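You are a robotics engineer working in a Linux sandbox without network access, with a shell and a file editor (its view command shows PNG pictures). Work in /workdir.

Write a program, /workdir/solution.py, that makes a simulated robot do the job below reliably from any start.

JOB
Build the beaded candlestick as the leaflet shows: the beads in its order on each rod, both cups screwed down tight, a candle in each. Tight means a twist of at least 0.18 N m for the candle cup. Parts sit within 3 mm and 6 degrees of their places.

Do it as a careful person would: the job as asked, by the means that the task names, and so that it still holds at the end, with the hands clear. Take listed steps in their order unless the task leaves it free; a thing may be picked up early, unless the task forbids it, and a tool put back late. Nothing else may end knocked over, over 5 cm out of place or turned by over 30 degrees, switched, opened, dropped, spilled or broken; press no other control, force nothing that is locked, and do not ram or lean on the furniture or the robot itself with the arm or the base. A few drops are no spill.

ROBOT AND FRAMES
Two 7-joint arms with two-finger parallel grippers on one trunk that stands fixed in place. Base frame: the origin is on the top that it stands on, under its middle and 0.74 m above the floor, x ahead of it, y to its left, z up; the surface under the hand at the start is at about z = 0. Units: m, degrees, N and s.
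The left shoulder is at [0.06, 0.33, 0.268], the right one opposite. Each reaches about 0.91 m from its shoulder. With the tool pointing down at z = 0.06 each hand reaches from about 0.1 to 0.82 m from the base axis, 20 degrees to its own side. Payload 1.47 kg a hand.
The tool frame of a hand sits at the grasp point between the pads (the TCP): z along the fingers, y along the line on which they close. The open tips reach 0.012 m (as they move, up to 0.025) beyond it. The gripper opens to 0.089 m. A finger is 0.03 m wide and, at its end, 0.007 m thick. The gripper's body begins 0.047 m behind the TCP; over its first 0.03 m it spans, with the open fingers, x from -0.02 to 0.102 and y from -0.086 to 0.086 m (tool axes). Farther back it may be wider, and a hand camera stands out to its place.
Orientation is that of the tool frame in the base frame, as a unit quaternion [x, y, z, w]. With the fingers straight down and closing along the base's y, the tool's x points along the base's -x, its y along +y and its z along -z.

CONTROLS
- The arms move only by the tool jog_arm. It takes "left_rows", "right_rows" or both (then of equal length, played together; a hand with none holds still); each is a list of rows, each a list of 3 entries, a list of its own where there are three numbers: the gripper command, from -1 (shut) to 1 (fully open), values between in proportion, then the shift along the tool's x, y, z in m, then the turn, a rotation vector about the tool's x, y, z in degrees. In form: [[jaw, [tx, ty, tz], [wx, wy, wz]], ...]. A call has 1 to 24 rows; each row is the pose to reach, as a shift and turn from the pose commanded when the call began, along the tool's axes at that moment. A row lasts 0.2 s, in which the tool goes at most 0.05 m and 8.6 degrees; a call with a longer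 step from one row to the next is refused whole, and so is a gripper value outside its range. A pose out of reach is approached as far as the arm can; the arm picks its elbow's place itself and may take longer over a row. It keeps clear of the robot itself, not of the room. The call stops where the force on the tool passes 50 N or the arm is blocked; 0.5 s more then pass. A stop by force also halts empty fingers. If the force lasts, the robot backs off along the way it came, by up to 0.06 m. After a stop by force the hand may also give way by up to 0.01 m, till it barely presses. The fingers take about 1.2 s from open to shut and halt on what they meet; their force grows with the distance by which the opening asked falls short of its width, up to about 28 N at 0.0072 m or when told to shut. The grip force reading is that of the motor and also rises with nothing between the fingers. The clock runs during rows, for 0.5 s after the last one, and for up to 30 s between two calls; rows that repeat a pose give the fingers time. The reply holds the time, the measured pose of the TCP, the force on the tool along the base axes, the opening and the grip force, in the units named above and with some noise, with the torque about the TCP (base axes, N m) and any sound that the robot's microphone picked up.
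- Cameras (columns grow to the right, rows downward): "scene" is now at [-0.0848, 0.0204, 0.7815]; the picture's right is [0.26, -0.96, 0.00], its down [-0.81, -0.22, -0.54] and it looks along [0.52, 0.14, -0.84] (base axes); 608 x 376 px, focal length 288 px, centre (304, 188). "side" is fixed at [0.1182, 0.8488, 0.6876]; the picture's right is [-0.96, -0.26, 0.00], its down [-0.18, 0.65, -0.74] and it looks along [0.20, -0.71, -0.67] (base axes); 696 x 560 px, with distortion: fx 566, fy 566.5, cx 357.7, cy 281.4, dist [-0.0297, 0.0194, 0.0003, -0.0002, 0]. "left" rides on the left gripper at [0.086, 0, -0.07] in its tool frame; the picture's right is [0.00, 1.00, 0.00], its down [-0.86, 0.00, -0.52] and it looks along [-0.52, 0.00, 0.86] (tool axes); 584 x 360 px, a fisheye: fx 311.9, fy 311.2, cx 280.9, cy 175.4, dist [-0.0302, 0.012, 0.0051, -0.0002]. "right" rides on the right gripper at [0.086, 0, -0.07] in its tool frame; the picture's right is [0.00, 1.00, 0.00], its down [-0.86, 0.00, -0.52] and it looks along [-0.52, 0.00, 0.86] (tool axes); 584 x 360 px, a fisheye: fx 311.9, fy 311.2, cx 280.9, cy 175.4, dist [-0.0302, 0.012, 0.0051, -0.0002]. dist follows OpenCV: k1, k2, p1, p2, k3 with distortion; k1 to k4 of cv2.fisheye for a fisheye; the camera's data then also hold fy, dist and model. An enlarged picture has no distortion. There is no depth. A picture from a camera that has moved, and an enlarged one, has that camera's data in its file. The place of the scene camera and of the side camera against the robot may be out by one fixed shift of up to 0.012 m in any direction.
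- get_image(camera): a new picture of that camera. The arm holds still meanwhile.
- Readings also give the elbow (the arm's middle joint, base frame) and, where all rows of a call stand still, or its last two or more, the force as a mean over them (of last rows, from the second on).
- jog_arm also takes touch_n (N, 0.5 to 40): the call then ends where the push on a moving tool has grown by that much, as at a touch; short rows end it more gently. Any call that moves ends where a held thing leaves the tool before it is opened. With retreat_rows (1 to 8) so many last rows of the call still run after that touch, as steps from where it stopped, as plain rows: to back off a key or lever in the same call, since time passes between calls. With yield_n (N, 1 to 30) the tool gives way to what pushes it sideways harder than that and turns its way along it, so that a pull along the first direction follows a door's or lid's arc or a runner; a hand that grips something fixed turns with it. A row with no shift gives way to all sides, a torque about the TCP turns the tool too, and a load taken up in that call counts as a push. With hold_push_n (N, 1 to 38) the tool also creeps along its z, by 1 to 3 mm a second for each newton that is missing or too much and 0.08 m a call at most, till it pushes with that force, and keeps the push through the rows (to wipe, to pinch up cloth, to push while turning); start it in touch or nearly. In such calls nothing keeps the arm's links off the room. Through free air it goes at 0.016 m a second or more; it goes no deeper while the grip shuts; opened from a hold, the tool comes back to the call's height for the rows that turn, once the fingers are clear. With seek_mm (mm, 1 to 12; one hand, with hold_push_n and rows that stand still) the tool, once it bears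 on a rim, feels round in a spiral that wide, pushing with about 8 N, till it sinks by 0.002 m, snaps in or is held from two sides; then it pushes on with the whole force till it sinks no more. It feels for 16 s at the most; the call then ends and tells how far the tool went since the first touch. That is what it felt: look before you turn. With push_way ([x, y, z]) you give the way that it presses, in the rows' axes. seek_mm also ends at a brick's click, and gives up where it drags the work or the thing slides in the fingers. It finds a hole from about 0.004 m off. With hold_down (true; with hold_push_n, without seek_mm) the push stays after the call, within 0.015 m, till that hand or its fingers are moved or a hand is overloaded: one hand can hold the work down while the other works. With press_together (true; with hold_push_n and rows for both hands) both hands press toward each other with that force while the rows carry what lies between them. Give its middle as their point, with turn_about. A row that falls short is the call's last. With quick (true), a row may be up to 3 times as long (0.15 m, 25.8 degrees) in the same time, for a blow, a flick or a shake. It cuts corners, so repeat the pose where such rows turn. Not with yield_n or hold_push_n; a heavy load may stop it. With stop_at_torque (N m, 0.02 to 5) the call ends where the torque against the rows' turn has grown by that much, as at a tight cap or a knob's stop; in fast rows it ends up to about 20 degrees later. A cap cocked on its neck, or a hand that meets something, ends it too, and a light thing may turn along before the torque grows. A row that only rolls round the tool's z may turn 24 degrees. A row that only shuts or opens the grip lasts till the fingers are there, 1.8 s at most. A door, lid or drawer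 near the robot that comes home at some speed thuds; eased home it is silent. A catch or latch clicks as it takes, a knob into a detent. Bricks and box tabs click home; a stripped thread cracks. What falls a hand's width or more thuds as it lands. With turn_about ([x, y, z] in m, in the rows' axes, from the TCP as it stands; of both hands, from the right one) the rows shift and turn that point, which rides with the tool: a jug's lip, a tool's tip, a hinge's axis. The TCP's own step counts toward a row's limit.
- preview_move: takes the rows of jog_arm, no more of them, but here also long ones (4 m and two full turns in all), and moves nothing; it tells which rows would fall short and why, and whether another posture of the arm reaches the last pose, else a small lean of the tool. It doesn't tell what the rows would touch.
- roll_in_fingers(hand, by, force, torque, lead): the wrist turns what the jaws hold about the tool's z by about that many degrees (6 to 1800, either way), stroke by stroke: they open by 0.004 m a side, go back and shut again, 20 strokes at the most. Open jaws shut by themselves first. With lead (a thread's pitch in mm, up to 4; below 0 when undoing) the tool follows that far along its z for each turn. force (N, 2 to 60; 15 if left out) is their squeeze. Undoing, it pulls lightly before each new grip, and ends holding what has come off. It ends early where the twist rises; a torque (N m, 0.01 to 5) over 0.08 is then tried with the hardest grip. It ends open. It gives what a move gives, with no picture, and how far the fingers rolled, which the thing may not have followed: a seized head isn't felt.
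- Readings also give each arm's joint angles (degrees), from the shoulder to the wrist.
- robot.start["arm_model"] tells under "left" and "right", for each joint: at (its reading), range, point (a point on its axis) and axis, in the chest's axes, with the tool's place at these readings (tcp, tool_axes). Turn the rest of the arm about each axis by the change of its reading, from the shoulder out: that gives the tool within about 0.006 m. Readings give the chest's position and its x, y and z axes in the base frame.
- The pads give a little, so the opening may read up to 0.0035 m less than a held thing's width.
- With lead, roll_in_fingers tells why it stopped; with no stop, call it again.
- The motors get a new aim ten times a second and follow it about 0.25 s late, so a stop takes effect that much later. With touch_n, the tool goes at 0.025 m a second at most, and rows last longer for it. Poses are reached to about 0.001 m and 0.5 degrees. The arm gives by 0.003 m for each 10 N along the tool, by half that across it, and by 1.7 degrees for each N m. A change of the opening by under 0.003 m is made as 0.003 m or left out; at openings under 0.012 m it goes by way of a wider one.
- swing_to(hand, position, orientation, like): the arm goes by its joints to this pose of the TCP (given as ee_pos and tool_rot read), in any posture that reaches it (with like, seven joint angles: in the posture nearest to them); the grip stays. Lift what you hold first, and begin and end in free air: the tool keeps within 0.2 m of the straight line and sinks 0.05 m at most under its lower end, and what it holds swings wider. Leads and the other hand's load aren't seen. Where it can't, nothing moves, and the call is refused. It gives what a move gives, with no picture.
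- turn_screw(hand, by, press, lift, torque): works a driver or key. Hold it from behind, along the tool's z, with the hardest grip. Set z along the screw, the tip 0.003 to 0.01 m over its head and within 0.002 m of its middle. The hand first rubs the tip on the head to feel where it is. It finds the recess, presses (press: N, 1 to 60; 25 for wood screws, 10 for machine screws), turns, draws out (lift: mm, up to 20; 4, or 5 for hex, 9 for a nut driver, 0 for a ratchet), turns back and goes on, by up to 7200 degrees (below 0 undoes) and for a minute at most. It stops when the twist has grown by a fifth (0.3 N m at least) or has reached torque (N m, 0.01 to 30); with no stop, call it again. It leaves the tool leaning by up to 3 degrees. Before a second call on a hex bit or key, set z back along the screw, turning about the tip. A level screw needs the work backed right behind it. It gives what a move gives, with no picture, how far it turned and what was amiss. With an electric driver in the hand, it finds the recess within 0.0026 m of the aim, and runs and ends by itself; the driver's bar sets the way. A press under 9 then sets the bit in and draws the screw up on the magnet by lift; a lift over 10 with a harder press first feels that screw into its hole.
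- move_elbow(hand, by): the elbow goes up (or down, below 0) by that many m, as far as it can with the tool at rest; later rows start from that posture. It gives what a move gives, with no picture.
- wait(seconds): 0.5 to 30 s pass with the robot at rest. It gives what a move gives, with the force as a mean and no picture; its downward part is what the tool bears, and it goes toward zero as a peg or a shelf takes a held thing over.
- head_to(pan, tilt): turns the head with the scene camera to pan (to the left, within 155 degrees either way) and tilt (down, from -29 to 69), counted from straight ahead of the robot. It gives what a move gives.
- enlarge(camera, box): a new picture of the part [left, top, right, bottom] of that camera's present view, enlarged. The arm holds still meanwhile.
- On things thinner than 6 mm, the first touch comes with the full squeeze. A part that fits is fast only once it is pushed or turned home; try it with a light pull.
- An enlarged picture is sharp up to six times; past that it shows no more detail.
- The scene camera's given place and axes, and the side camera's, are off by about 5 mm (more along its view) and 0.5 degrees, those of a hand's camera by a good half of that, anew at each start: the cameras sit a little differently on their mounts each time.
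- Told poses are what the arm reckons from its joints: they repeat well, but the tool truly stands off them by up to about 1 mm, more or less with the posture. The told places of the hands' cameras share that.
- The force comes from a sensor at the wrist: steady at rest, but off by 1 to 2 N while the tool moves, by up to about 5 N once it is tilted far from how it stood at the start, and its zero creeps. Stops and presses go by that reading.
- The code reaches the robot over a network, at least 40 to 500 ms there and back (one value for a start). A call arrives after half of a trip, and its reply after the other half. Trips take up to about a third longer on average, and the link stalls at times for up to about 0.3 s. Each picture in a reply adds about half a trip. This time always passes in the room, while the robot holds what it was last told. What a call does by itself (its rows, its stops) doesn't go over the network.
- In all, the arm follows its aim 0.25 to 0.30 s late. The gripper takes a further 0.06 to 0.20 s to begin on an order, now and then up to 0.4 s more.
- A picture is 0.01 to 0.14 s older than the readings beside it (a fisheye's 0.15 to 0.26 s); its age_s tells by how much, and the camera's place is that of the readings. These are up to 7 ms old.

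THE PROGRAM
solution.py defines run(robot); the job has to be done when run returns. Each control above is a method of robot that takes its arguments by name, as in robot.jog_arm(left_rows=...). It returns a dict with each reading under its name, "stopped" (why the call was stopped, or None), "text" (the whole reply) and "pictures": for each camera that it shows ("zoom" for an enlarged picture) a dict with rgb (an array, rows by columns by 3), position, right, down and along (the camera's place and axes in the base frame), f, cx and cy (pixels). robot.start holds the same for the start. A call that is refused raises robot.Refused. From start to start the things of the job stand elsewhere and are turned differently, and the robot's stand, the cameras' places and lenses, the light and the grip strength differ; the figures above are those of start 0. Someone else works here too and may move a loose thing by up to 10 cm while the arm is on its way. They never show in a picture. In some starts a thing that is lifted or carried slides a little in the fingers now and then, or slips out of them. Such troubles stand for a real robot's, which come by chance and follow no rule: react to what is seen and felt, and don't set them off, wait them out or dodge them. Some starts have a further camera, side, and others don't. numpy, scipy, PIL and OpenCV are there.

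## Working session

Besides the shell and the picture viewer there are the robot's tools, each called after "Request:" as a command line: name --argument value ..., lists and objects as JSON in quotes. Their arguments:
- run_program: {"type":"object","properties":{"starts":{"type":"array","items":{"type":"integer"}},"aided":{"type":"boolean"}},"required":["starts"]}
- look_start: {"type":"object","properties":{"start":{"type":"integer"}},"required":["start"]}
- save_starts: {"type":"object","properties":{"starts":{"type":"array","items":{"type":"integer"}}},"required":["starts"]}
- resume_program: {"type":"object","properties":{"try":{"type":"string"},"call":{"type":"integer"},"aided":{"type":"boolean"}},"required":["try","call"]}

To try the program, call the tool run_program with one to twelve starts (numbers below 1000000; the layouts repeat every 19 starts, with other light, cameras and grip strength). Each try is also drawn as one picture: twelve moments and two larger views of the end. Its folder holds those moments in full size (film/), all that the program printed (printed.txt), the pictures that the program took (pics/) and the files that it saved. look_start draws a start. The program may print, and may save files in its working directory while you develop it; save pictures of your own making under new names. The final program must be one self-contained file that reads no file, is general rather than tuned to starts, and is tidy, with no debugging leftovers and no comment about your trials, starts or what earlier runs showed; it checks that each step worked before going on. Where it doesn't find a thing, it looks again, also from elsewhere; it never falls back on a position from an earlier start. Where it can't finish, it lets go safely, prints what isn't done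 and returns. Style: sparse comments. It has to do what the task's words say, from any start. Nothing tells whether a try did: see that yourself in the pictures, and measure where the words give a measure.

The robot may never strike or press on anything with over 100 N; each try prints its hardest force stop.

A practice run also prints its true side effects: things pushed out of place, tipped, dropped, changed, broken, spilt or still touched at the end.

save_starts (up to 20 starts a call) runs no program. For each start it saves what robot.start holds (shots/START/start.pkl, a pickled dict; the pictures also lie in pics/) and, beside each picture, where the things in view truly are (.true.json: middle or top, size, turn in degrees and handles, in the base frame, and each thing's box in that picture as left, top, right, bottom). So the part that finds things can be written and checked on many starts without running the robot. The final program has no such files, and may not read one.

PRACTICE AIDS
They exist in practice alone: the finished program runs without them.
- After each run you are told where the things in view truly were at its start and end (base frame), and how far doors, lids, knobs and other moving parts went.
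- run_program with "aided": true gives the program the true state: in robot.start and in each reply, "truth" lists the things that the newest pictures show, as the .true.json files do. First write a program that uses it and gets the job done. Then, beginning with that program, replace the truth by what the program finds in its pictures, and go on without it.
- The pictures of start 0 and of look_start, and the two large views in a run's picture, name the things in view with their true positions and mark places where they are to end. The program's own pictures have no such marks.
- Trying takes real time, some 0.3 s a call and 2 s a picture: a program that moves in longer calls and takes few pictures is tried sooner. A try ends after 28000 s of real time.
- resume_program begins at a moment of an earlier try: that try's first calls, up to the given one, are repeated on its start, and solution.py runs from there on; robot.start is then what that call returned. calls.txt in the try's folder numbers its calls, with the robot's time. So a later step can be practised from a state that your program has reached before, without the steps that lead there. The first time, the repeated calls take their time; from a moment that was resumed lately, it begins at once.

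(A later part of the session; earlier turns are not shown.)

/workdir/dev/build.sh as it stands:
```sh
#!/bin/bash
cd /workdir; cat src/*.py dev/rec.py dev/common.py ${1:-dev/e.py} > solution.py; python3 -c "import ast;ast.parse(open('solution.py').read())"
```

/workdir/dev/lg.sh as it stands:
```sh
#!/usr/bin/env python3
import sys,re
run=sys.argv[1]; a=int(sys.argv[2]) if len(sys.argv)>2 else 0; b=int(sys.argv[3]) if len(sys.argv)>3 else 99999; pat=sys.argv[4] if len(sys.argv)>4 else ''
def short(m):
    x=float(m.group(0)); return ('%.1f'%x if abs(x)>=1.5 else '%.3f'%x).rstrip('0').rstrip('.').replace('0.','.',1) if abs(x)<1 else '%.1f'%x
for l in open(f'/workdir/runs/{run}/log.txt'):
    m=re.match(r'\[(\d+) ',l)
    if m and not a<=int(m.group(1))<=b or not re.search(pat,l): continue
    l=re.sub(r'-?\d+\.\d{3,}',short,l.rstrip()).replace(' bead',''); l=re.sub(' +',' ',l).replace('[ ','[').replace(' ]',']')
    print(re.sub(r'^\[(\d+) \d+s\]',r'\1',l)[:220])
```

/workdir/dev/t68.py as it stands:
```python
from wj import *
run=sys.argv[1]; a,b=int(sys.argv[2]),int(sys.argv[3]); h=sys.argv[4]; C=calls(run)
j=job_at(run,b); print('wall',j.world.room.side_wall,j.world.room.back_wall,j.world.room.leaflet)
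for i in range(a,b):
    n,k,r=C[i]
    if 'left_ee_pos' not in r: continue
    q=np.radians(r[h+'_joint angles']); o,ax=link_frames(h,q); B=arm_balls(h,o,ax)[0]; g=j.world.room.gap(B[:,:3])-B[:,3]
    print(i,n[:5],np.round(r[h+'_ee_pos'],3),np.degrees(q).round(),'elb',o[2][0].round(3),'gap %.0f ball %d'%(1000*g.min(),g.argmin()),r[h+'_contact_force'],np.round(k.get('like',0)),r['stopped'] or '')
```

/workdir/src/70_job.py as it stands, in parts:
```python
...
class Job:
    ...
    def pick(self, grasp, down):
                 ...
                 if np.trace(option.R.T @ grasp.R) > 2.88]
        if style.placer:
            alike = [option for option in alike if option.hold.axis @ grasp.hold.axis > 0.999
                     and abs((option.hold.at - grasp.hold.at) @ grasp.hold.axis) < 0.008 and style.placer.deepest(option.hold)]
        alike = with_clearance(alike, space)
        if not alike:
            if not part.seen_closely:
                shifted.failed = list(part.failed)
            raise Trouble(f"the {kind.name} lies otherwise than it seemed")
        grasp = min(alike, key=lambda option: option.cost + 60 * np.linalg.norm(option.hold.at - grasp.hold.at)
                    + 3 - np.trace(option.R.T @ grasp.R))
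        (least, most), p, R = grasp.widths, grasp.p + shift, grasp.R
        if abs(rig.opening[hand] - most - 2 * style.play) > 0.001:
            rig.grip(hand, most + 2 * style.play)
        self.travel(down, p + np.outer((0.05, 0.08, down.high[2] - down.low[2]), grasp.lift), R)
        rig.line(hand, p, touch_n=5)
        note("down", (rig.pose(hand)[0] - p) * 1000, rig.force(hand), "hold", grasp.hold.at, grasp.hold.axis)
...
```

```bash
cd /workdir/dev && export OMP_NUM_THREADS=1 OPENBLAS_NUM_THREADS=1; python3 t45.py 2>&1 | cut -c1-170; ./lg.sh 031_start40 486 500; ./lg.sh 031_start37 578 590;  ./lg.sh 031_start37 645 656
```

```text
0 0.1s wall -0.513 [(2, [1.0, -12.0, 30.0], [1.0, -12.0, 30.0], 'q2 -40'), (3, [40.0, 43.0, 30.0], [33.0, 36.0, 30.0], 'q2 -46')]
1 0.0s wall -0.463 [(2, [-17.0, -14.0, 30.0], [-17.0, -14.0, 30.0], 'q2 -40'), (3, [37.0, 32.0, 30.0], [22.0, 25.0, 30.0], 'q2 -39')]
2 0.1s wall -0.467 [(3, [-11.0, -23.0, 30.0], [-11.0, -23.0, 30.0], 'q2 -40'), (4, [-5.0, -2.0, 30.0], [-5.0, -2.0, 30.0], 'q2 -46')]
3 0.0s wall -0.515 [(2, [-7.0, -20.0, 30.0], [-7.0, -20.0, 30.0], 'q2 -40'), (3, [54.0, 54.0, 30.0], [26.0, 29.0, 30.0], 'q2 -39')]
4 0.2s wall -0.515 [(2, [-13.0, -16.0, 30.0], [-13.0, -16.0, 30.0], 'q2 -42'), (3, [22.0, 25.0, 30.0], [22.0, 25.0, 30.0], 'q2 -39')]
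5 0.2s wall -0.513 [(3, [-9.0, -29.0, 30.0], [-9.0, -29.0, 30.0], 'q2 -40'), (4, [6.0, 9.0, 3.0], [6.0, 9.0, 3.0], 'q2 -46')]
6 0.1s wall -0.465 [(2, [-14.0, -14.0, 30.0], [-14.0, -14.0, 30.0], 'q2 -40'), (4, [54.0, 54.0, 30.0], [24.0, 27.0, 30.0], 'q2 -39')]
7 0.1s wall -0.469 [(3, [-8.0, -10.0, 30.0], [-8.0, -10.0, 30.0], 'q2 -40'), (4, [-3.0, -0.0, 30.0], [-3.0, -0.0, 30.0], 'q2 -39')]
8 0.1s wall -0.465 [(3, [-5.0, -5.0, 30.0], [-5.0, -5.0, 30.0], 'q2 -40'), (3, [9.0, 12.0, 30.0], [9.0, 12.0, 30.0], 'q2 -39')]
9 0.2s wall -0.513 [(3, [-19.0, -29.0, 30.0], [-19.0, -29.0, 30.0], 'q2 -40'), (3, [33.0, 36.0, 30.0], [29.0, 32.0, 30.0], 'q2 -39')]
10 0.1s wall -0.515 [(2, [-15.0, -16.0, 30.0], [-15.0, -16.0, 30.0], 'q2 -40'), (3, [20.0, 23.0, 30.0], [20.0, 23.0, 30.0], 'q2 -45')]
11 0.1s wall -0.511 [(3, [-21.0, -18.0, 30.0], [-21.0, -18.0, 30.0], 'q2 -40'), (4, [19.0, 22.0, 30.0], [19.0, 22.0, 30.0], 'q2 -46')]
12 0.1s wall -0.465 [(3, [-7.0, -26.0, 30.0], [-7.0, -26.0, 30.0], 'q2 -40'), (3, [29.0, 32.0, 30.0], [29.0, 32.0, 30.0], 'q2 -39')]
13 0.1s wall -0.443 [(3, [-33.0, -31.0, 30.0], [-33.0, -31.0, 30.0], 'q2 -40'), (3, [30.0, 28.0, 30.0], [28.0, 28.0, 30.0], 'q2 -39')]
14 0.1s wall -0.439 [(3, [-37.0, -45.0, 30.0], [-37.0, -45.0, 30.0], 'q2 -40'), (4, [31.0, 34.0, 30.0], [31.0, 34.0, 30.0], 'q2 -46')]
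15 0.0s wall -0.465 [(3, [-15.0, -12.0, 30.0], [-15.0, -12.0, 30.0], 'q2 -40'), (2, [54.0, 46.0, 30.0], [26.0, 29.0, 30.0], 'q2 -39')]
16 0.1s wall -0.429 [(3, [-23.0, -20.0, 30.0], [-23.0, -20.0, 30.0], 'q2 -40'), (3, [-7.0, -4.0, 30.0], [-7.0, -4.0, 30.0], 'q2 -46')]
17 0.1s wall -0.467 [(3, [-10.0, -7.0, 30.0], [-10.0, -7.0, 30.0], 'q2 -40'), (3, [54.0, 50.0, 30.0], [27.0, 30.0, 30.0], 'q2 -39')]
18 0.1s wall -0.517 [(2, [14.0, -0.0, 4.0], [14.0, -0.0, 4.0], 'q2 -40'), (3, [55.0, 58.0, 30.0], [31.0, 34.0, 30.0], 'q2 -39')]
24 0.1s wall -0.513 [(2, [-16.0, -30.0, 30.0], [-16.0, -30.0, 30.0], 'q2 -40'), (3, [25.0, 28.0, 30.0], [25.0, 28.0, 30.0], 'q2 -39')]
25 0.1s wall -0.467 [(3, [-7.0, -20.0, 30.0], [-7.0, -20.0, 30.0], 'q2 -40'), (4, [6.0, 9.0, 30.0], [6.0, 9.0, 30.0], 'q2 -46')]
26 0.1s wall -0.467 [(3, [-7.0, -4.0, 30.0], [-7.0, -4.0, 30.0], 'q2 -40'), (3, [57.0, 52.0, 30.0], [35.0, 38.0, 30.0], 'q2 -39')]
27 0.1s wall -0.463 [(3, [8.0, 11.0, 30.0], [8.0, 11.0, 30.0], 'q2 -40'), (3, [31.0, 34.0, 30.0], [31.0, 34.0, 30.0], 'q2 -39')]
29 0.2s wall -0.511 [(2, [41.0, 15.0, 30.0], [34.0, 15.0, 30.0], 'q2 -40'), (3, [29.0, 32.0, 30.0], [25.0, 28.0, 30.0], 'q2 -39')]
30 0.1s wall -0.513 [(3, [36.0, 39.0, 30.0], [31.0, 34.0, 30.0], 'q2 -64'), (3, [10.0, 13.0, 30.0], [10.0, 13.0, 30.0], 'q2 -39')]
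31 0.0s wall -0.463 [(2, [-13.0, -26.0, 30.0], [-13.0, -26.0, 30.0], 'q2 -40'), (3, [-7.0, -4.0, 30.0], [-7.0, -4.0, 30.0], 'q2 -39')]
32 0.1s wall -0.467 [(3, [-7.0, -20.0, 30.0], [-7.0, -20.0, 30.0], 'q2 -40'), (4, [32.0, 28.0, 30.0], [32.0, 28.0, 30.0], 'q2 -46')]
33 0.0s wall -0.463 [(2, [-15.0, -36.0, 30.0], [-15.0, -36.0, 30.0], 'q2 -40'), (3, [35.0, 31.0, 30.0], [22.0, 25.0, 30.0], 'q2 -39')]
Traceback (most recent call last):
  File "/workdir/dev/t45.py", line 8, in <module>
    if run[:3]!='015': room=job_at(run,999).world.room
                            ~~~~~~^^^^^^^^^
  File "/workdir/dev/wj.py", line 6, in job_at
    n,i,a,k=[it for it in c.items if it[0]=='world' and it[1]<=call][-1]; room,boards,tips,parts=c.dec(a)
            ~~~~~~~~~~~~~~~~~~~~~~~~~~~~~~~~~~~~~~~~~~~~~~~~~~~~~~~~^^^^
IndexError: list index out of range
489 cup [-.535 -1.1 -.475] 0.75
491 TROUBLE no clear way for the arm
491 screw right [76.6 8.0 1.4 104.3 -.205 67.7 48.] press [.24 .203 .037] [-.399 -.537 -.743] [40.2 -22.1 -52.6 145.6 12.7 78.5 -48.]
497 cup [-.665 .481 .107] 0.80
581 seen cup [.15 -.036 .013] [-.079 .992 .096] d [.182 -1.6 -.263] edges 0.76 colour 0.82
583 down [-.316 .196 .278] [0.4 -0.9 0.2] hold [-.007 -0. .018] [.94 0. -.342]
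584 grip .027 [0.3 -0.8 0.3]
585 TROUBLE no clear way for the arm
648 cup [.085 -.071 -.683] 0.71
650 TROUBLE no clear way for the arm
650 screw left [54.6 -59.6 -1.6 157.2 -1.4 82.3 -6.] press [.301 .085 .034] [-.449 .673 -.588] [17.1 11.6 4.2 128.7 56.5 69.6 -48.]
```

```bash
cd /workdir/dev && ./lg.sh 031_start40 478 492; ./lg.sh 031_start37 575 592;  ./lg.sh 031_start37 636 651; python3 t68.py 031_start40 484 493 left | cut -c1-150;  python3 t68.py 031_start37 582 590 right | cut -c1-150; python3 t68.py 031_start37 582 590 left | cut -c1-150
```

```text
479 confirm [-.33 -1.2 -.05] 0.79 1.00
479 screw right [76.3 8.2 1.6 104.0 -.249 67.8 -12.] press [.121 .163 .034] [.803 -.102 -.588] [113.8 -20.8 41.4 158.2 -17.7 82.8 60.]
489 cup [-.535 -1.1 -.475] 0.75
491 TROUBLE no clear way for the arm
491 screw right [76.6 8.0 1.4 104.3 -.205 67.7 48.] press [.24 .203 .037] [-.399 -.537 -.743] [40.2 -22.1 -52.6 145.6 12.7 78.5 -48.]
581 seen cup [.15 -.036 .013] [-.079 .992 .096] d [.182 -1.6 -.263] edges 0.76 colour 0.82
583 down [-.316 .196 .278] [0.4 -0.9 0.2] hold [-.007 -0. .018] [.94 0. -.342]
584 grip .027 [0.3 -0.8 0.3]
585 TROUBLE no clear way for the arm
636 enter True [-.181 -.514 2.8] [0.4 1.2 0.3]
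640 confirm [.028 -.042 -.115] 0.60 1.00
640 screw right [62.7 8.5 14.6 103.9 -2.3 67.8 -12.] press [.131 .168 .034] [.807 .052 -.588] [151.5 -11.2 -7.2 153.0 -26.2 88.2 72.]
648 cup [.085 -.071 -.683] 0.71
650 TROUBLE no clear way for the arm
650 screw left [54.6 -59.6 -1.6 157.2 -1.4 82.3 -6.] press [.301 .085 .034] [-.449 .673 -.588] [17.1 11.6 4.2 128.7 56.5 69.6 -48.]
wall -0.4810000000000001 0.6540000000000001 [0.416 0.172 0.   ]
484 swing [0.328 0.524 0.31 ] [ 36. -36. -59. 116. -15.  97.  18.] elb [-0.037  0.455  0.52 ] gap 45 ball 20 [-0.1, -0.1, 0.2] [ 30. -15.  13. 120.  -
485 swing [0.328 0.524 0.31 ] [ 36. -36. -59. 116. -15.  97.  18.] elb [-0.037  0.455  0.52 ] gap 45 ball 20 [0.1, -0.2, 0.4] [ 76.   8.   2. 104.  -0
486 jog_a [0.328 0.524 0.31 ] [ 36. -36. -59. 116. -15.  97.  18.] elb [-0.037  0.455  0.52 ] gap 45 ball 20 [-0.2, 0.1, 0.2] 0 
488 jog_a [0.328 0.524 0.31 ] [ 36. -36. -59. 116. -15.  97.  18.] elb [-0.037  0.455  0.52 ] gap 45 ball 20 [-0.1, 0.0, 0.1] 0 
490 jog_a [0.328 0.524 0.31 ] [ 36. -36. -59. 116. -15.  97.  18.] elb [-0.037  0.455  0.52 ] gap 45 ball 20 [0.0, 0.2, 0.1] 0 
491 jog_a [0.328 0.524 0.31 ] [ 36. -36. -59. 116. -15.  97.  18.] elb [-0.037  0.455  0.52 ] gap 45 ball 20 [-0.1, -0.1, 0.3] 0 
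492 jog_a [0.328 0.524 0.31 ] [ 36. -36. -59. 116. -15.  97.  18.] elb [-0.037  0.455  0.52 ] gap 45 ball 20 [0.0, -0.1, 0.1] 0 
wall -0.5290000000000001 0.6680000000000001 [0.427 0.092 0.   ]
582 jog_a [ 0.322 -0.328  0.297] [-17. -39.  24. 137.  -3.  87. -64.] elb [-0.075 -0.266  0.525] gap 57 ball 20 [0.6, 0.3, 0.0] 0 
583 jog_a [ 0.322 -0.328  0.297] [-17. -39.  24. 137.  -3.  87. -64.] elb [-0.075 -0.266  0.525] gap 57 ball 20 [0.6, 0.3, 0.0] 0 
584 jog_a [ 0.322 -0.328  0.297] [-17. -39.  24. 137.  -3.  87. -64.] elb [-0.075 -0.266  0.525] gap 57 ball 20 [0.6, 0.2, 0.1] 0 
585 jog_a [ 0.322 -0.328  0.297] [-17. -39.  24. 137.  -3.  87. -64.] elb [-0.075 -0.266  0.525] gap 57 ball 20 [0.6, 0.3, -0.1] 0 
586 jog_a [ 0.322 -0.328  0.297] [-17. -39.  24. 137.  -3.  87. -64.] elb [-0.075 -0.266  0.525] gap 57 ball 20 [0.7, 0.4, 0.0] 0 
587 swing [ 0.322 -0.328  0.297] [-17. -39.  24. 137.  -3.  87. -64.] elb [-0.075 -0.266  0.525] gap 57 ball 20 [0.5, 0.4, 0.0] [  4. -40.  12. 149.  
588 swing [ 0.322 -0.328  0.297] [-17. -39.  24. 137.  -3.  87. -64.] elb [-0.075 -0.266  0.525] gap 57 ball 20 [0.6, 0.2, 0.0] [-41. -46.   1. 148. -
wall -0.5290000000000001 0.6680000000000001 [0.427 0.092 0.   ]
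582 jog_a [ 0.149 -0.027  0.079] [ 50. -10.  30. 160.  25.  15. 151.] elb [0.036 0.319 0.564] gap 242 ball 16 [0.3, -0.8, -0.1] 0 
583 jog_a [ 0.148 -0.025  0.03 ] [ 48.   2.  30. 162.  16.   2. 156.] elb [0.079 0.269 0.559] gap 210 ball 11 [0.4, -0.9, 0.2] 0 
584 jog_a [ 0.148 -0.025  0.03 ] [ 48.   2.  30. 162.  16.   2. 156.] elb [0.079 0.269 0.559] gap 210 ball 11 [0.3, -0.8, 0.3] 0 
585 jog_a [ 0.149 -0.025  0.041] [ 48.  -1.  32. 161.  21.   5. 153.] elb [0.068 0.281 0.561] gap 222 ball 11 [0.4, -0.8, -0.6] 0 
586 jog_a [ 0.148 -0.025  0.229] [ 49. -34.  24. 149.  22.  50. 153.] elb [-0.036  0.409  0.538] gap 205 ball 18 [0.2, -0.8, -0.8] 0 
587 swing [0.375 0.239 0.26 ] [  3. -40.  13. 148.   5.  59. 103.] elb [-0.09   0.326  0.525] gap 86 ball 20 [0.2, -0.6, -0.5] [  4. -40.  12. 149.   
588 swing [0.26  0.551 0.289] [-40. -46.   1. 148. -12.  68.  54.] elb [-0.072  0.216  0.509] gap 97 ball 20 [0.8, -0.1, -0.5] [-41. -46.   1. 148. -1
```

```bash
cd /workdir && for r in runs/02[1-9]_* runs/03*_*; do [ -f $r/log.txt ] && dev/lg.sh $(basename $r) 0 9999 "slipped out|left the tool" | grep -v TEXT | sed "s/^/$(basename $r) /" | cut -c1-120; done; for r in runs/026_* runs/028_* runs/030_* runs/031_*; do dev/lg.sh $(basename $r) 0 9999 " held " | awk -v R=$(basename $r) '{if (($4>2.5||$4<-2.5)||$8>9) print R,$0}' ; done | awk '{k=$1" "int($2/12); if(k!=p)print; p=k}' | head -60
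```

```text
021_start2 602 stopped jog_arm stopped in row 1 (left hand): the held thing left the tool; the commanded pose is now the
026_start15 610 stopped jog_arm stopped in row 2 (left hand): the held thing left the tool; the commanded pose is now th
026_start15 610 TROUBLE the dish slipped out of the fingers
028_start27 493 stopped jog_arm stopped in row 2 (left hand): the held thing left the tool; the commanded pose is now th
028_start27 493 TROUBLE the dish slipped out of the fingers
031_start28 456 stopped jog_arm stopped in row 3 (left hand): the held thing left the tool; the commanded pose is now th
031_start28 456 TROUBLE the dish slipped out of the fingers
031_start28 458 stopped swing_to stopped (left hand): the held thing left the tool; the commanded pose is now the measur
026_start14 120 held across 0.9 along -1.0 turn 11 0.64 vs 0.38
026_start14 389 held across 7.1 along -0.4 turn 0 0.18 vs 0.18
026_start15 610 stopped jog_arm stopped in row 2 (left hand): the held thing left the tool; the commanded pose is now the measu
026_start15 719 held across -1.9 along 3.7 turn 11 0.54 vs 0.22
026_start15 721 held across -1.9 along 4.0 turn 11 0.60 vs 0.30
026_start15 738 held across -0.3 along 4.3 turn 25 0.65 vs 0.31
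026_start15 789 held across -1.1 along 5.2 turn 28 0.74 vs 0.26
026_start4 367 held across 0.6 along -2.0 turn 11 0.54 vs 0.43
028_start26 219 held across 2.7 along 0.0 turn 0 0.21 vs 0.21
028_start26 392 held across 2.7 along 0.0 turn 5 0.20 vs 0.08
028_start27 493 stopped jog_arm stopped in row 2 (left hand): the held thing left the tool; the commanded pose is now the measu
028_start31 131 held across -0.5 along 0.0 turn 10 0.75 vs 0.34
028_start31 133 held across -0.5 along -0.0 turn 10 0.61 vs 0.40
028_start32 333 held across 1.4 along -0.0 turn 11 0.61 vs 0.28
028_start32 344 held across 1.4 along -0.0 turn 11 0.66 vs 0.30
028_start33 202 held across 5.9 along -0.0 turn 0 0.10 vs 0.10
028_start33 572 held across 0.0 along -0.0 turn 15 0.66 vs 0.41
028_start33 622 held across -3.6 along 0.0 turn 0 0.22 vs 0.22
028_start33 624 held across -4.9 along 4.4 turn 5 0.26 vs 0.15
030_start20 274 held across 0.7 along -0.0 turn 10 0.76 vs 0.35
030_start20 276 held across 1.0 along -0.0 turn 10 0.60 vs 0.32
030_start32 585 held across 10.7 along 0.0 turn 38 0.30 vs 0.06
030_start32 653 held across 11.9 along 0.0 turn 0 0.06 vs 0.06
030_start33 319 held across 0.4 along -0.0 turn 12 0.72 vs 0.46
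030_start35 445 held across 11.6 along -0.0 turn 0 0.08 vs 0.08
031_start28 326 held across -5.0 along -0.0 turn 9 0.49 vs 0.31
031_start28 456 stopped jog_arm stopped in row 3 (left hand): the held thing left the tool; the commanded pose is now the measu
031_start40 100 held across 7.5 along -0.0 turn 0 0.11 vs 0.11
031_start51 405 held across 0.2 along -0.0 turn 10 0.77 vs 0.30
```

```bash
cd /workdir && dev/build.sh && rm -rf /tmp/src_033 && cp -r src /tmp/src_033 && df -h /workdir | tail -1 && du -sh runs
```

```text
/dev/vda        252G  8.3G   73G  11% /
6.7G	runs
```

Request:
run_program --starts '[43,38,39,41,42,44,45,46,47]' --aided true

```text
start 43: the program ran to its end; ended at 2761 s after 1001 calls; force stops 0; side effects: none; picture: runs/033_start43/film.png
truly, at the start (base frame, m): candlestick base middle [0.245, 0.08, 0.086], turned 161.0 degrees; spacer bead middle [0.141, 0.278, 0.01], turned 73.0 degrees; round bead middle [0.161, -0.087, 0.021], turned -46.0 degrees; disc bead middle [0.243, 0.354, 0.015], turned -64.0 degrees; barrel bead middle [0.145, -0.136, 0.023], turned -38.0 degrees; disc bead middle [0.298, 0.517, 0.011], turned 93.0 degrees; round bead middle [0.254, -0.268, 0.021], turned -67.0 degrees; small bead middle [0.293, 0.389, 0.019], turned 106.0 degrees; spacer bead middle [0.332, 0.001, 0.006], turned -70.0 degrees; drip dish middle [0.187, 0.468, 0.014], turned -90.0 degrees; beeswax candle middle [0.192, 0.302, 0.047], turned -26.0 degrees; spacer bead middle [0.139, 0.403, 0.01], turned -76.0 degrees; barrel bead middle [0.147, -0.026, 0.023], turned 93.0 degrees; disc bead middle [0.322, 0.346, 0.015], turned -28.0 degrees; small bead middle [0.164, 0.221, 0.01], turned 8.0 degrees; round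 bead middle [0.232, 0.229, 0.012], turned 167.0 degrees
truly, at the end (base frame, m): candlestick base middle [0.248, 0.088, 0.086], turned 159.0 degrees; spacer bead middle [0.294, 0.069, 0.154], turned -7.0 degrees; round bead middle [0.295, 0.07, 0.041], turned 88.0 degrees; disc bead middle [0.295, 0.07, 0.099], turned -76.0 degrees; barrel bead middle [0.201, 0.106, 0.043], turned -22.0 degrees; disc bead middle [0.202, 0.106, 0.063], turned -162.0 degrees; round bead middle [0.295, 0.07, 0.117], turned 69.0 degrees; small bead middle [0.201, 0.106, 0.078], turned 52.0 degrees; spacer bead middle [0.201, 0.107, 0.118], turned -78.0 degrees; drip dish middle [0.201, 0.107, 0.129], turned -155.0 degrees; beeswax candle middle [0.201, 0.106, 0.18], turned 8.0 degrees; spacer bead middle [0.202, 0.106, 0.023], turned -163.0 degrees; barrel bead middle [0.295, 0.07, 0.079], turned 74.0 degrees; disc bead middle [0.295, 0.07, 0.059], turned -34.0 degrees; small bead middle [0.294, 0.069, 0.138], turned -35.0 degrees; round bead middle [0.201, 0.106, 0.1], turned -167.0 degrees
tall rod: done
short rod: done
calls 1001 t 2761.3 real 2842

start 38: the program ran to its end; ended at 2067 s after 691 calls; force stops 0; side effects: none; picture: runs/033_start38/film.png
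truly, at the start (base frame, m): candlestick base middle [0.345, 0.081, 0.086], turned -11.0 degrees; spacer bead middle [0.335, 0.394, 0.015], turned -90.0 degrees; round bead middle [0.31, -0.084, 0.021], turned 176.0 degrees; disc bead middle [0.282, 0.374, 0.006], turned -123.0 degrees; barrel bead middle [0.308, -0.03, 0.023], turned -108.0 degrees; disc bead middle [0.47, 0.341, 0.015], turned 117.0 degrees; round bead middle [0.438, -0.062, 0.021], turned 83.0 degrees; small bead middle [0.455, 0.28, 0.019], turned -90.0 degrees; spacer bead middle [0.418, -0.193, 0.015], turned -84.0 degrees; drip dish middle [0.324, 0.508, 0.014], turned -54.0 degrees; beeswax candle middle [0.471, 0.442, 0.047], turned -79.0 degrees; spacer bead middle [0.324, 0.32, 0.015], turned 2.0 degrees; barrel bead middle [0.367, -0.11, 0.023], turned 93.0 degrees; disc bead middle [0.437, 0.396, 0.015], turned 20.0 degrees; small bead middle [0.352, 0.218, 0.01], turned 21.0 degrees; round bead middle [0.428, 0.182, 0.012], turned 80.0 degrees
truly, at the end (base frame, m): candlestick base middle [0.348, 0.085, 0.086], turned -10.0 degrees; spacer bead middle [0.299, 0.093, 0.023], turned -44.0 degrees; round bead middle [0.299, 0.094, 0.117], turned -160.0 degrees; disc bead middle [0.299, 0.094, 0.099], turned 164.0 degrees; barrel bead middle [0.3, 0.094, 0.079], turned -78.0 degrees; disc bead middle [0.299, 0.094, 0.059], turned 92.0 degrees; round bead middle [0.398, 0.078, 0.1], turned 101.0 degrees; small bead middle [0.397, 0.077, 0.078], turned -124.0 degrees; spacer bead middle [0.398, 0.077, 0.023], turned -31.0 degrees; drip dish middle [0.397, 0.077, 0.129], turned -97.0 degrees; beeswax candle middle [0.299, 0.094, 0.216], turned -138.0 degrees; spacer bead middle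 [0.299, 0.094, 0.154], turned -44.0 degrees; barrel bead middle [0.397, 0.077, 0.043], turned 116.0 degrees; disc bead middle [0.397, 0.077, 0.063], turned -39.0 degrees; small bead middle [0.299, 0.094, 0.138], turned 7.0 degrees; round bead middle [0.299, 0.094, 0.041], turned 38.0 degrees
tall rod: done
short rod: done
calls 691 t 2067.2 real 2084

start 39: the program ran to its end; ended at 2002 s after 746 calls; force stops 0; side effects: none; picture: runs/033_start39/film.png
truly, at the start (base frame, m): candlestick base middle [0.222, 0.148, 0.086], turned 121.0 degrees; spacer bead middle [0.313, 0.569, 0.009], turned 31.0 degrees; round bead middle [0.205, 0.004, 0.021], turned 123.0 degrees; disc bead middle [0.387, 0.464, 0.015], turned 115.0 degrees; barrel bead middle [0.18, -0.099, 0.011], turned -100.0 degrees; disc bead middle [0.283, 0.424, 0.015], turned 57.0 degrees; round bead middle [0.441, -0.087, 0.012], turned 167.0 degrees; small bead middle [0.357, 0.614, 0.011], turned -172.0 degrees; spacer bead middle [0.336, -0.022, 0.015], turned 140.0 degrees; drip dish middle [0.237, 0.566, 0.011], turned -74.0 degrees; beeswax candle middle [0.205, 0.437, 0.047], turned 4.0 degrees; spacer bead middle [0.344, 0.454, 0.015], turned -114.0 degrees; barrel bead middle [0.295, -0.057, 0.023], turned -90.0 degrees; disc bead middle [0.193, 0.312, 0.011], turned 157.0 degrees; small bead middle [0.334, 0.241, 0.01], turned -79.0 degrees; round bead middle [0.271, 0.282, 0.012], turned 87.0 degrees
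truly, at the end (base frame, m): candlestick base middle [0.221, 0.16, 0.086], turned 118.0 degrees; spacer bead middle [0.244, 0.116, 0.154], turned -12.0 degrees; round bead middle [0.244, 0.117, 0.041], turned 63.0 degrees; disc bead middle [0.198, 0.204, 0.063], turned 31.0 degrees; barrel bead middle [0.245, 0.117, 0.079], turned 180.0 degrees; disc bead middle [0.244, 0.117, 0.059], turned 47.0 degrees; round bead middle [0.197, 0.205, 0.1], turned -150.0 degrees; small bead middle [0.197, 0.205, 0.078], turned -79.0 degrees; spacer bead middle [0.244, 0.117, 0.023], turned 140.0 degrees; drip dish middle [0.197, 0.205, 0.129], turned -124.0 degrees; beeswax candle middle [0.197, 0.205, 0.18], turned 31.0 degrees; spacer bead middle [0.197, 0.205, 0.118], turned 85.0 degrees; barrel bead middle [0.197, 0.205, 0.043], turned -64.0 degrees; disc bead middle [0.244, 0.116, 0.099], turned 81.0 degrees; small bead middle [0.244, 0.116, 0.138], turned -77.0 degrees; round bead middle [0.244, 0.117, 0.117], turned 50.0 degrees
tall rod: done
short rod: done
calls 746 t 2001.9 real 2234

start 41: the program ran to its end; ended at 1945 s after 684 calls; force stops 0; side effects: none; picture: runs/033_start41/film.png
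truly, at the start (base frame, m): candlestick base middle [0.347, 0.151, 0.086], turned 145.0 degrees; spacer bead middle [0.449, 0.464, 0.01], turned -80.0 degrees; round bead middle [0.213, -0.028, 0.012], turned 125.0 degrees; disc bead middle [0.405, 0.394, 0.015], turned -90.0 degrees; barrel bead middle [0.287, -0.122, 0.023], turned 124.0 degrees; disc bead middle [0.293, 0.298, 0.015], turned -54.0 degrees; round bead middle [0.426, -0.11, 0.021], turned -139.0 degrees; small bead middle [0.423, 0.352, 0.019], turned -141.0 degrees; spacer bead middle [0.224, -0.186, 0.006], turned 23.0 degrees; drip dish middle [0.287, 0.468, 0.014], turned -90.0 degrees; beeswax candle middle [0.411, 0.468, 0.047], turned -90.0 degrees; spacer bead middle [0.296, 0.35, 0.015], turned 29.0 degrees; barrel bead middle [0.375, -0.125, 0.023], turned 168.0 degrees; disc bead middle [0.335, 0.382, 0.015], turned -177.0 degrees; small bead middle [0.213, 0.278, 0.01], turned -127.0 degrees; round bead middle [0.375, 0.284, 0.021], turned -69.0 degrees
truly, at the end (base frame, m): candlestick base middle [0.346, 0.15, 0.086], turned 144.0 degrees; spacer bead middle [0.386, 0.12, 0.154], turned 163.0 degrees; round bead middle [0.386, 0.12, 0.041], turned -149.0 degrees; disc bead middle [0.386, 0.12, 0.059], turned -143.0 degrees; barrel bead middle [0.306, 0.18, 0.043], turned 81.0 degrees; disc bead middle [0.386, 0.121, 0.099], turned -96.0 degrees; round bead middle [0.386, 0.12, 0.117], turned -63.0 degrees; small bead middle [0.386, 0.121, 0.138], turned -134.0 degrees; spacer bead middle [0.306, 0.18, 0.118], turned 51.0 degrees; drip dish middle [0.386, 0.12, 0.165], turned -115.0 degrees; beeswax candle middle [0.387, 0.121, 0.216], turned -122.0 degrees; spacer bead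 middle [0.386, 0.121, 0.023], turned -60.0 degrees; barrel bead middle [0.386, 0.12, 0.079], turned -168.0 degrees; disc bead middle [0.306, 0.179, 0.063], turned 162.0 degrees; small bead middle [0.306, 0.18, 0.078], turned -136.0 degrees; round bead middle [0.306, 0.18, 0.1], turned -87.0 degrees
tall rod: done
short rod: done
calls 684 t 1945.4 real 1933

start 42: the program ran to its end; ended at 2234 s after 811 calls; force stops 0; side effects: none; picture: runs/033_start42/film.png
truly, at the start (base frame, m): candlestick base middle [0.217, 0.111, 0.086], turned 62.0 degrees; spacer bead middle [0.288, 0.352, 0.015], turned 168.0 degrees; round bead middle [0.25, -0.106, 0.021], turned -68.0 degrees; disc bead middle [0.191, 0.253, 0.01], turned 124.0 degrees; barrel bead middle [0.232, -0.159, 0.023], turned -94.0 degrees; disc bead middle [0.194, 0.327, 0.012], turned -115.0 degrees; round bead middle [0.363, -0.143, 0.021], turned 8.0 degrees; small bead middle [0.322, 0.472, 0.019], turned -40.0 degrees; spacer bead middle [0.368, -0.197, 0.015], turned -66.0 degrees; drip dish middle [0.208, 0.475, 0.014], turned 147.0 degrees; beeswax candle middle [0.162, 0.443, 0.01], turned -94.0 degrees; spacer bead middle [0.358, 0.264, 0.015], turned -111.0 degrees; barrel bead middle [0.254, -0.059, 0.023], turned 178.0 degrees; disc bead middle [0.341, 0.332, 0.015], turned -82.0 degrees; small bead middle [0.235, 0.28, 0.019], turned -90.0 degrees; round bead middle [0.29, 0.191, 0.013], turned 177.0 degrees
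truly, at the end (base frame, m): candlestick base middle [0.22, 0.113, 0.086], turned 62.0 degrees; spacer bead middle [0.196, 0.068, 0.023], turned 72.0 degrees; round bead middle [0.243, 0.156, 0.1], turned 27.0 degrees; disc bead middle [0.197, 0.069, 0.059], turned 130.0 degrees; barrel bead middle [0.243, 0.157, 0.043], turned -41.0 degrees; disc bead middle [0.197, 0.069, 0.099], turned -175.0 degrees; round bead middle [0.197, 0.069, 0.041], turned 58.0 degrees; small bead middle [0.196, 0.069, 0.138], turned -153.0 degrees; spacer bead middle [0.196, 0.068, 0.154], turned -14.0 degrees; drip dish middle [0.197, 0.069, 0.165], turned 125.0 degrees; beeswax candle middle [0.197, 0.069, 0.216], turned 27.0 degrees; spacer bead middle [0.244, 0.157, 0.023], turned -165.0 degrees; barrel bead middle [0.197, 0.069, 0.079], turned -179.0 degrees; disc bead middle [0.244, 0.156, 0.063], turned -97.0 degrees; small bead middle [0.244, 0.157, 0.078], turned -79.0 degrees; round bead middle [0.197, 0.069, 0.117], turned -103.0 degrees
tall rod: done
short rod: done
calls 811 t 2234.2 real 2492

start 44: the program ran to its end; ended at 2002 s after 736 calls; force stops 0; side effects: none; picture: runs/033_start44/film.png
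truly, at the start (base frame, m): candlestick base middle [0.216, 0.16, 0.086], turned -134.0 degrees; spacer bead middle [0.175, 0.39, 0.006], turned -164.0 degrees; round bead middle [0.3, -0.044, 0.021], turned -29.0 degrees; disc bead middle [0.267, 0.436, 0.015], turned -54.0 degrees; barrel bead middle [0.246, -0.088, 0.023], turned -96.0 degrees; disc bead middle [0.342, 0.402, 0.015], turned -5.0 degrees; round bead middle [0.438, -0.164, 0.012], turned -85.0 degrees; small bead middle [0.339, 0.32, 0.019], turned 158.0 degrees; spacer bead middle [0.302, -0.187, 0.015], turned -81.0 degrees; drip dish middle [0.211, 0.543, 0.014], turned 140.0 degrees; beeswax candle middle [0.361, 0.518, 0.047], turned -90.0 degrees; spacer bead middle [0.282, 0.491, 0.015], turned 12.0 degrees; barrel bead middle [0.182, -0.05, 0.011], turned -98.0 degrees; disc bead middle [0.397, 0.433, 0.011], turned -92.0 degrees; small bead middle [0.192, 0.283, 0.01], turned -134.0 degrees; round bead middle [0.248, 0.286, 0.012], turned 169.0 degrees
truly, at the end (base frame, m): candlestick base middle [0.219, 0.165, 0.086], turned -133.0 degrees; spacer bead middle [0.254, 0.201, 0.154], turned 95.0 degrees; round bead middle [0.254, 0.201, 0.117], turned -101.0 degrees; disc bead middle [0.185, 0.129, 0.063], turned -154.0 degrees; barrel bead middle [0.185, 0.129, 0.043], turned 179.0 degrees; disc bead middle [0.254, 0.201, 0.059], turned -50.0 degrees; round bead middle [0.185, 0.128, 0.1], turned 27.0 degrees; small bead middle [0.185, 0.128, 0.078], turned 112.0 degrees; spacer bead middle [0.253, 0.201, 0.023], turned 1.0 degrees; drip dish middle [0.186, 0.129, 0.129], turned 54.0 degrees; beeswax candle middle [0.185, 0.129, 0.18], turned -122.0 degrees; spacer bead middle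 [0.185, 0.129, 0.023], turned -85.0 degrees; barrel bead middle [0.254, 0.201, 0.079], turned 56.0 degrees; disc bead middle [0.254, 0.201, 0.099], turned 110.0 degrees; small bead middle [0.254, 0.201, 0.138], turned -173.0 degrees; round bead middle [0.254, 0.201, 0.041], turned 119.0 degrees
tall rod: done
short rod: done
calls 736 t 2002.3 real 2275

start 45: the program ran to its end; ended at 2281 s after 848 calls; force stops 0; side effects: none; picture: runs/033_start45/film.png
truly, at the start (base frame, m): candlestick base middle [0.237, 0.167, 0.086], turned 165.0 degrees; spacer bead middle [0.192, 0.421, 0.015], turned -176.0 degrees; round bead middle [0.185, 0.0, 0.021], turned -90.0 degrees; disc bead middle [0.354, 0.497, 0.006], turned -160.0 degrees; barrel bead middle [0.172, -0.088, 0.023], turned 102.0 degrees; disc bead middle [0.282, 0.452, 0.015], turned -80.0 degrees; round bead middle [0.36, -0.093, 0.014], turned 174.0 degrees; small bead middle [0.314, 0.339, 0.019], turned -52.0 degrees; spacer bead middle [0.291, 0.025, 0.015], turned 160.0 degrees; drip dish middle [0.187, 0.518, 0.014], turned -90.0 degrees; beeswax candle middle [0.287, 0.397, 0.047], turned 152.0 degrees; spacer bead middle [0.32, 0.59, 0.006], turned -87.0 degrees; barrel bead middle [0.228, 0.007, 0.023], turned -106.0 degrees; disc bead middle [0.139, 0.455, 0.012], turned 90.0 degrees; small bead middle [0.168, 0.301, 0.019], turned 174.0 degrees; round bead middle [0.249, 0.301, 0.021], turned -49.0 degrees
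truly, at the end (base frame, m): candlestick base middle [0.236, 0.168, 0.086], turned 165.0 degrees; spacer bead middle [0.283, 0.155, 0.154], turned 139.0 degrees; round bead middle [0.284, 0.155, 0.041], turned -107.0 degrees; disc bead middle [0.187, 0.181, 0.063], turned 2.0 degrees; barrel bead middle [0.187, 0.18, 0.043], turned 178.0 degrees; disc bead middle [0.285, 0.155, 0.099], turned -134.0 degrees; round bead middle [0.284, 0.155, 0.117], turned -106.0 degrees; small bead middle [0.187, 0.181, 0.078], turned -157.0 degrees; spacer bead middle [0.188, 0.18, 0.023], turned -152.0 degrees; drip dish middle [0.187, 0.181, 0.129], turned -169.0 degrees; beeswax candle middle [0.187, 0.181, 0.18], turned 128.0 degrees; spacer bead middle [0.187, 0.18, 0.118], turned -137.0 degrees; barrel bead middle [0.283, 0.155, 0.079], turned -100.0 degrees; disc bead middle [0.284, 0.155, 0.059], turned 17.0 degrees; small bead middle [0.283, 0.155, 0.138], turned -139.0 degrees; round bead middle [0.187, 0.181, 0.1], turned -91.0 degrees
tall rod: done
short rod: done
calls 848 t 2281.0 real 2383

start 46: the program ran to its end; ended at 2117 s after 647 calls; force stops 0; side effects: none; picture: runs/033_start46/film.png
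truly, at the start (base frame, m): candlestick base middle [0.395, 0.154, 0.086], turned -173.0 degrees; spacer bead middle [0.291, 0.461, 0.01], turned -165.0 degrees; round bead middle [0.318, -0.011, 0.021], turned -40.0 degrees; disc bead middle [0.293, 0.308, 0.011], turned 119.0 degrees; barrel bead middle [0.324, -0.064, 0.023], turned 58.0 degrees; disc bead middle [0.426, 0.441, 0.015], turned -51.0 degrees; round bead middle [0.514, -0.125, 0.013], turned 119.0 degrees; small bead middle [0.382, 0.384, 0.019], turned 135.0 degrees; spacer bead middle [0.293, 0.039, 0.006], turned 90.0 degrees; drip dish middle [0.337, 0.518, 0.014], turned -90.0 degrees; beeswax candle middle [0.37, 0.439, 0.047], turned -160.0 degrees; spacer bead middle [0.434, 0.399, 0.015], turned -10.0 degrees; barrel bead middle [0.37, -0.068, 0.023], turned 167.0 degrees; disc bead middle [0.497, 0.474, 0.011], turned -172.0 degrees; small bead middle [0.335, 0.33, 0.019], turned -90.0 degrees; round bead middle [0.384, 0.311, 0.021], turned -9.0 degrees
truly, at the end (base frame, m): candlestick base middle [0.397, 0.154, 0.086], turned -173.0 degrees; spacer bead middle [0.447, 0.16, 0.023], turned 90.0 degrees; round bead middle [0.348, 0.148, 0.1], turned -9.0 degrees; disc bead middle [0.447, 0.16, 0.059], turned -6.0 degrees; barrel bead middle [0.447, 0.16, 0.079], turned 72.0 degrees; disc bead middle [0.348, 0.149, 0.063], turned -110.0 degrees; round bead middle [0.447, 0.16, 0.041], turned -72.0 degrees; small bead middle [0.447, 0.16, 0.138], turned 68.0 degrees; spacer bead middle [0.347, 0.148, 0.118], turned 98.0 degrees; drip dish middle [0.447, 0.16, 0.165], turned -144.0 degrees; beeswax candle middle [0.347, 0.149, 0.18], turned 144.0 degrees; spacer bead middle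 [0.347, 0.148, 0.023], turned -67.0 degrees; barrel bead middle [0.347, 0.148, 0.043], turned 130.0 degrees; disc bead middle [0.447, 0.16, 0.099], turned 70.0 degrees; small bead middle [0.348, 0.148, 0.078], turned -126.0 degrees; round bead middle [0.447, 0.16, 0.117], turned -2.0 degrees
tall rod: done
short rod: done
calls 647 t 2116.8 real 2054

start 47: the program ran to its end; ended at 2115 s after 787 calls; force stops 0; side effects: none; picture: runs/033_start47/film.png
truly, at the start (base frame, m): candlestick base middle [0.271, 0.11, 0.086], turned -104.0 degrees; spacer bead middle [0.185, 0.296, 0.006], turned -158.0 degrees; round bead middle [0.256, -0.055, 0.021], turned -86.0 degrees; disc bead middle [0.252, 0.388, 0.015], turned 50.0 degrees; barrel bead middle [0.235, -0.164, 0.023], turned -90.0 degrees; disc bead middle [0.235, 0.337, 0.015], turned -90.0 degrees; round bead middle [0.312, -0.182, 0.021], turned 11.0 degrees; small bead middle [0.382, 0.269, 0.019], turned 59.0 degrees; spacer bead middle [0.354, -0.129, 0.015], turned 169.0 degrees; drip dish middle [0.237, 0.468, 0.014], turned -90.0 degrees; beeswax candle middle [0.338, 0.556, 0.011], turned -179.0 degrees; spacer bead middle [0.381, 0.387, 0.015], turned -29.0 degrees; barrel bead middle [0.313, -0.084, 0.023], turned 34.0 degrees; disc bead middle [0.334, 0.338, 0.015], turned -159.0 degrees; small bead middle [0.227, 0.218, 0.01], turned 0.0 degrees; round bead middle [0.272, 0.224, 0.013], turned -170.0 degrees
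truly, at the end (base frame, m): candlestick base middle [0.27, 0.116, 0.086], turned -102.0 degrees; spacer bead middle [0.281, 0.165, 0.154], turned -98.0 degrees; round bead middle [0.28, 0.165, 0.041], turned 112.0 degrees; disc bead middle [0.28, 0.165, 0.099], turned -13.0 degrees; barrel bead middle [0.26, 0.067, 0.043], turned -76.0 degrees; disc bead middle [0.26, 0.067, 0.063], turned -92.0 degrees; round bead middle [0.26, 0.067, 0.1], turned -2.0 degrees; small bead middle [0.281, 0.165, 0.138], turned 64.0 degrees; spacer bead middle [0.26, 0.067, 0.023], turned -179.0 degrees; drip dish middle [0.26, 0.067, 0.129], turned 178.0 degrees; beeswax candle middle [0.26, 0.068, 0.18], turned -98.0 degrees; spacer bead middle [0.26, 0.067, 0.118], turned -110.0 degrees; barrel bead middle [0.281, 0.166, 0.079], turned 39.0 degrees; disc bead middle [0.28, 0.165, 0.059], turned 147.0 degrees; small bead middle [0.26, 0.067, 0.078], turned -13.0 degrees; round bead middle [0.28, 0.166, 0.117], turned -73.0 degrees
tall rod: done
short rod: done
calls 787 t 2115.2 real 2193
```

```bash
cd /workdir; for r in runs/033_*; do echo "$(basename $r): $(dev/lg.sh $(basename $r) 0 9999 "TROUBLE|TEXT|REFUSED" | grep -v 'heard: thud' | sed 's/TROUBLE //; s/lies otherwise than it seemed/LIES/; s/the //' | cut -c1-70 | head -24 | tr '\n' ';') thuds $(grep -c 'heard: thud' $r/log.txt)"; dev/lg.sh $(basename $r) 0 9999 " twist| rolled" | grep -v stopped | awk '/rolled/{printf "%s/%s%s ", $3,$5,($6=="None"?"":"!")} /twist \[/{print}' | cut -c1-200; done
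```

```text
033_start38: 529 a cup was moved to get at it; thuds 0
900/900.0 800.0/1700.0 700.0/2191.0! 482 twist [0. 0.25 0.25 0.26 0.22 0.19 0.23 0.2 0.21 0.2]
900/900.0 800.0/1700.0 700.0/2205.0! 622 twist [0. 0.18 0.26 0.24 0.27 0.32]
033_start39: 442 spacer LIES;574 a cup was moved to get at it;621 cup LIES; thuds 0
900/900.0 800.0/1700.0 700.0/2161.0! 516 twist [0. 0.22 0.05 0.35]
900/900.0 800.0/1700.0 700.0/2140.0! 677 twist [0. 0.14 0.21 0.21 0.25 0.27 0.2 0.3]
033_start41: 442 spacer LIES; thuds 0
900/900.0 800.0/1700.0 700.0/2181.0! 526 twist [0. 0.18 0.32]
900/900.0 800.0/1700.0 700.0/2191.0! 613 twist [0. 0.22 0.27 0.32]
033_start42: 309 fingers missed the round;623 dish didn't go on;734 a candle was moved to get at it;779 candle LIES; thuds 0
900/900.0 800.0/1700.0 700.0/2160.0! 586 twist [0. 0.2 0.23 0.26 0.26 0.23 0.23 0.23 0.2 0.22]
900/900.0 800.0/1700.0 700.0/2300.0! 684 twist [0. 0.34]
033_start43: 64 spacer LIES;97 spacer LIES;386 a candle was moved to get at it;505 a board was moved to get at a part;580 cup LIES;705 a cup was moved to get at it;883 cup didn't get tight; thuds 0
900/900.0 800.0/1700.0 700.0/2400.0 642 twist [0. 0.07 0.06 0.04 0.05 0.04 0.03 0.01 0. 0.]
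300/2700.0 654 twist [0. 0. 0.01 -0.01 0.1 0.14 0.14 0.16 0.21 0.18]
900/900.0 800.0/1700.0 700.0/2400.0 805 twist [0. 0.08 0.08 0.08 0.05 0.07 0.07 0.04 0.04 0.03]
20/2420.0 817 twist [0. 0.12 0.12 0.13 0.12 0.01 0.1 0.11 0.09 0.09]
20/2440.0 829 twist [0. 0.15 0.14 0.16 0.14 0.14 0.14 0.12 0.13 0.12]
20/2460.0 841 twist [0. 0.18 0.18 0.19 0.17 0.17 0.19 0.16 0.16 0.15]
20/2480.0 853 twist [0. 0.04 0.09 0.11 0.13 0.15 0.16 0.15 0.16 0.17]
20/2500.0 865 twist [0. 0.02 0.04 0.01 0.01 -0.04 -0.01 0.01 0.03 0.1]
20/2520.0 877 twist [0. 0.08 0.08 0.07 0.04 0.06 0.06 0. 0.05 0.01]
20/2540.0 914 twist [0. 0.16 0.14 0.15 0.15 0.11 0.12 0.11 0.12 0.11]
20/2560.0 926 twist [0. 0.16 0.14 0.16 0.15 0.17 0.15 0.14 0.15 0.13]
20/2580.0 938 twist [0. 0.2 0.22 0.2 0.21 0.2 0.18 0.18 0.17 0.17]
033_start44: 402 fingers missed the small;716 candle can't be lowered as it is held; thuds 1
900/900.0 800.0/1700.0 700.0/2149.0! 580 twist [0. 0.2 0.35]
900/900.0 800.0/1700.0 700.0/2326.0 662 twist [0. 0.14 0.22 0.29 0.27 0.31]
033_start45: 326 round LIES;528 no clear line for hand;570 a cup was moved to get at it;628 a cup was moved to get at it;781 a candle was moved to get at it; thuds 0
900/900.0 800.0/1700.0 700.0/2192.0! 512 twist [0. 0.29 0.41]
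900/900.0 800.0/1700.0 700.0/2207.0! 726 twist [0. 0.17 0.26 0.25 0.38]
033_start46: 417 fingers didn't get round the spacer; thuds 0
900/900.0 800.0/1700.0 700.0/2194.0! 502 twist [0. 0.13 0.22 0.22 0.27 0.29 0.24 0.3]
900/900.0 800.0/1700.0 700.0/2203.0! 585 twist [0. 0.2 0.31]
033_start47: 66 spacer LIES;329 round LIES;448 fingers missed the spacer;709 candle can't go on as it is held; thuds 0
900/900.0 800.0/1700.0 700.0/2183.0! 568 twist [0. 0.2 0.27 0.29 0.31]
900/900.0 800.0/1700.0 700.0/2160.0! 660 twist [0. 0.22 0.23 0.19 0.28 0.36]
```

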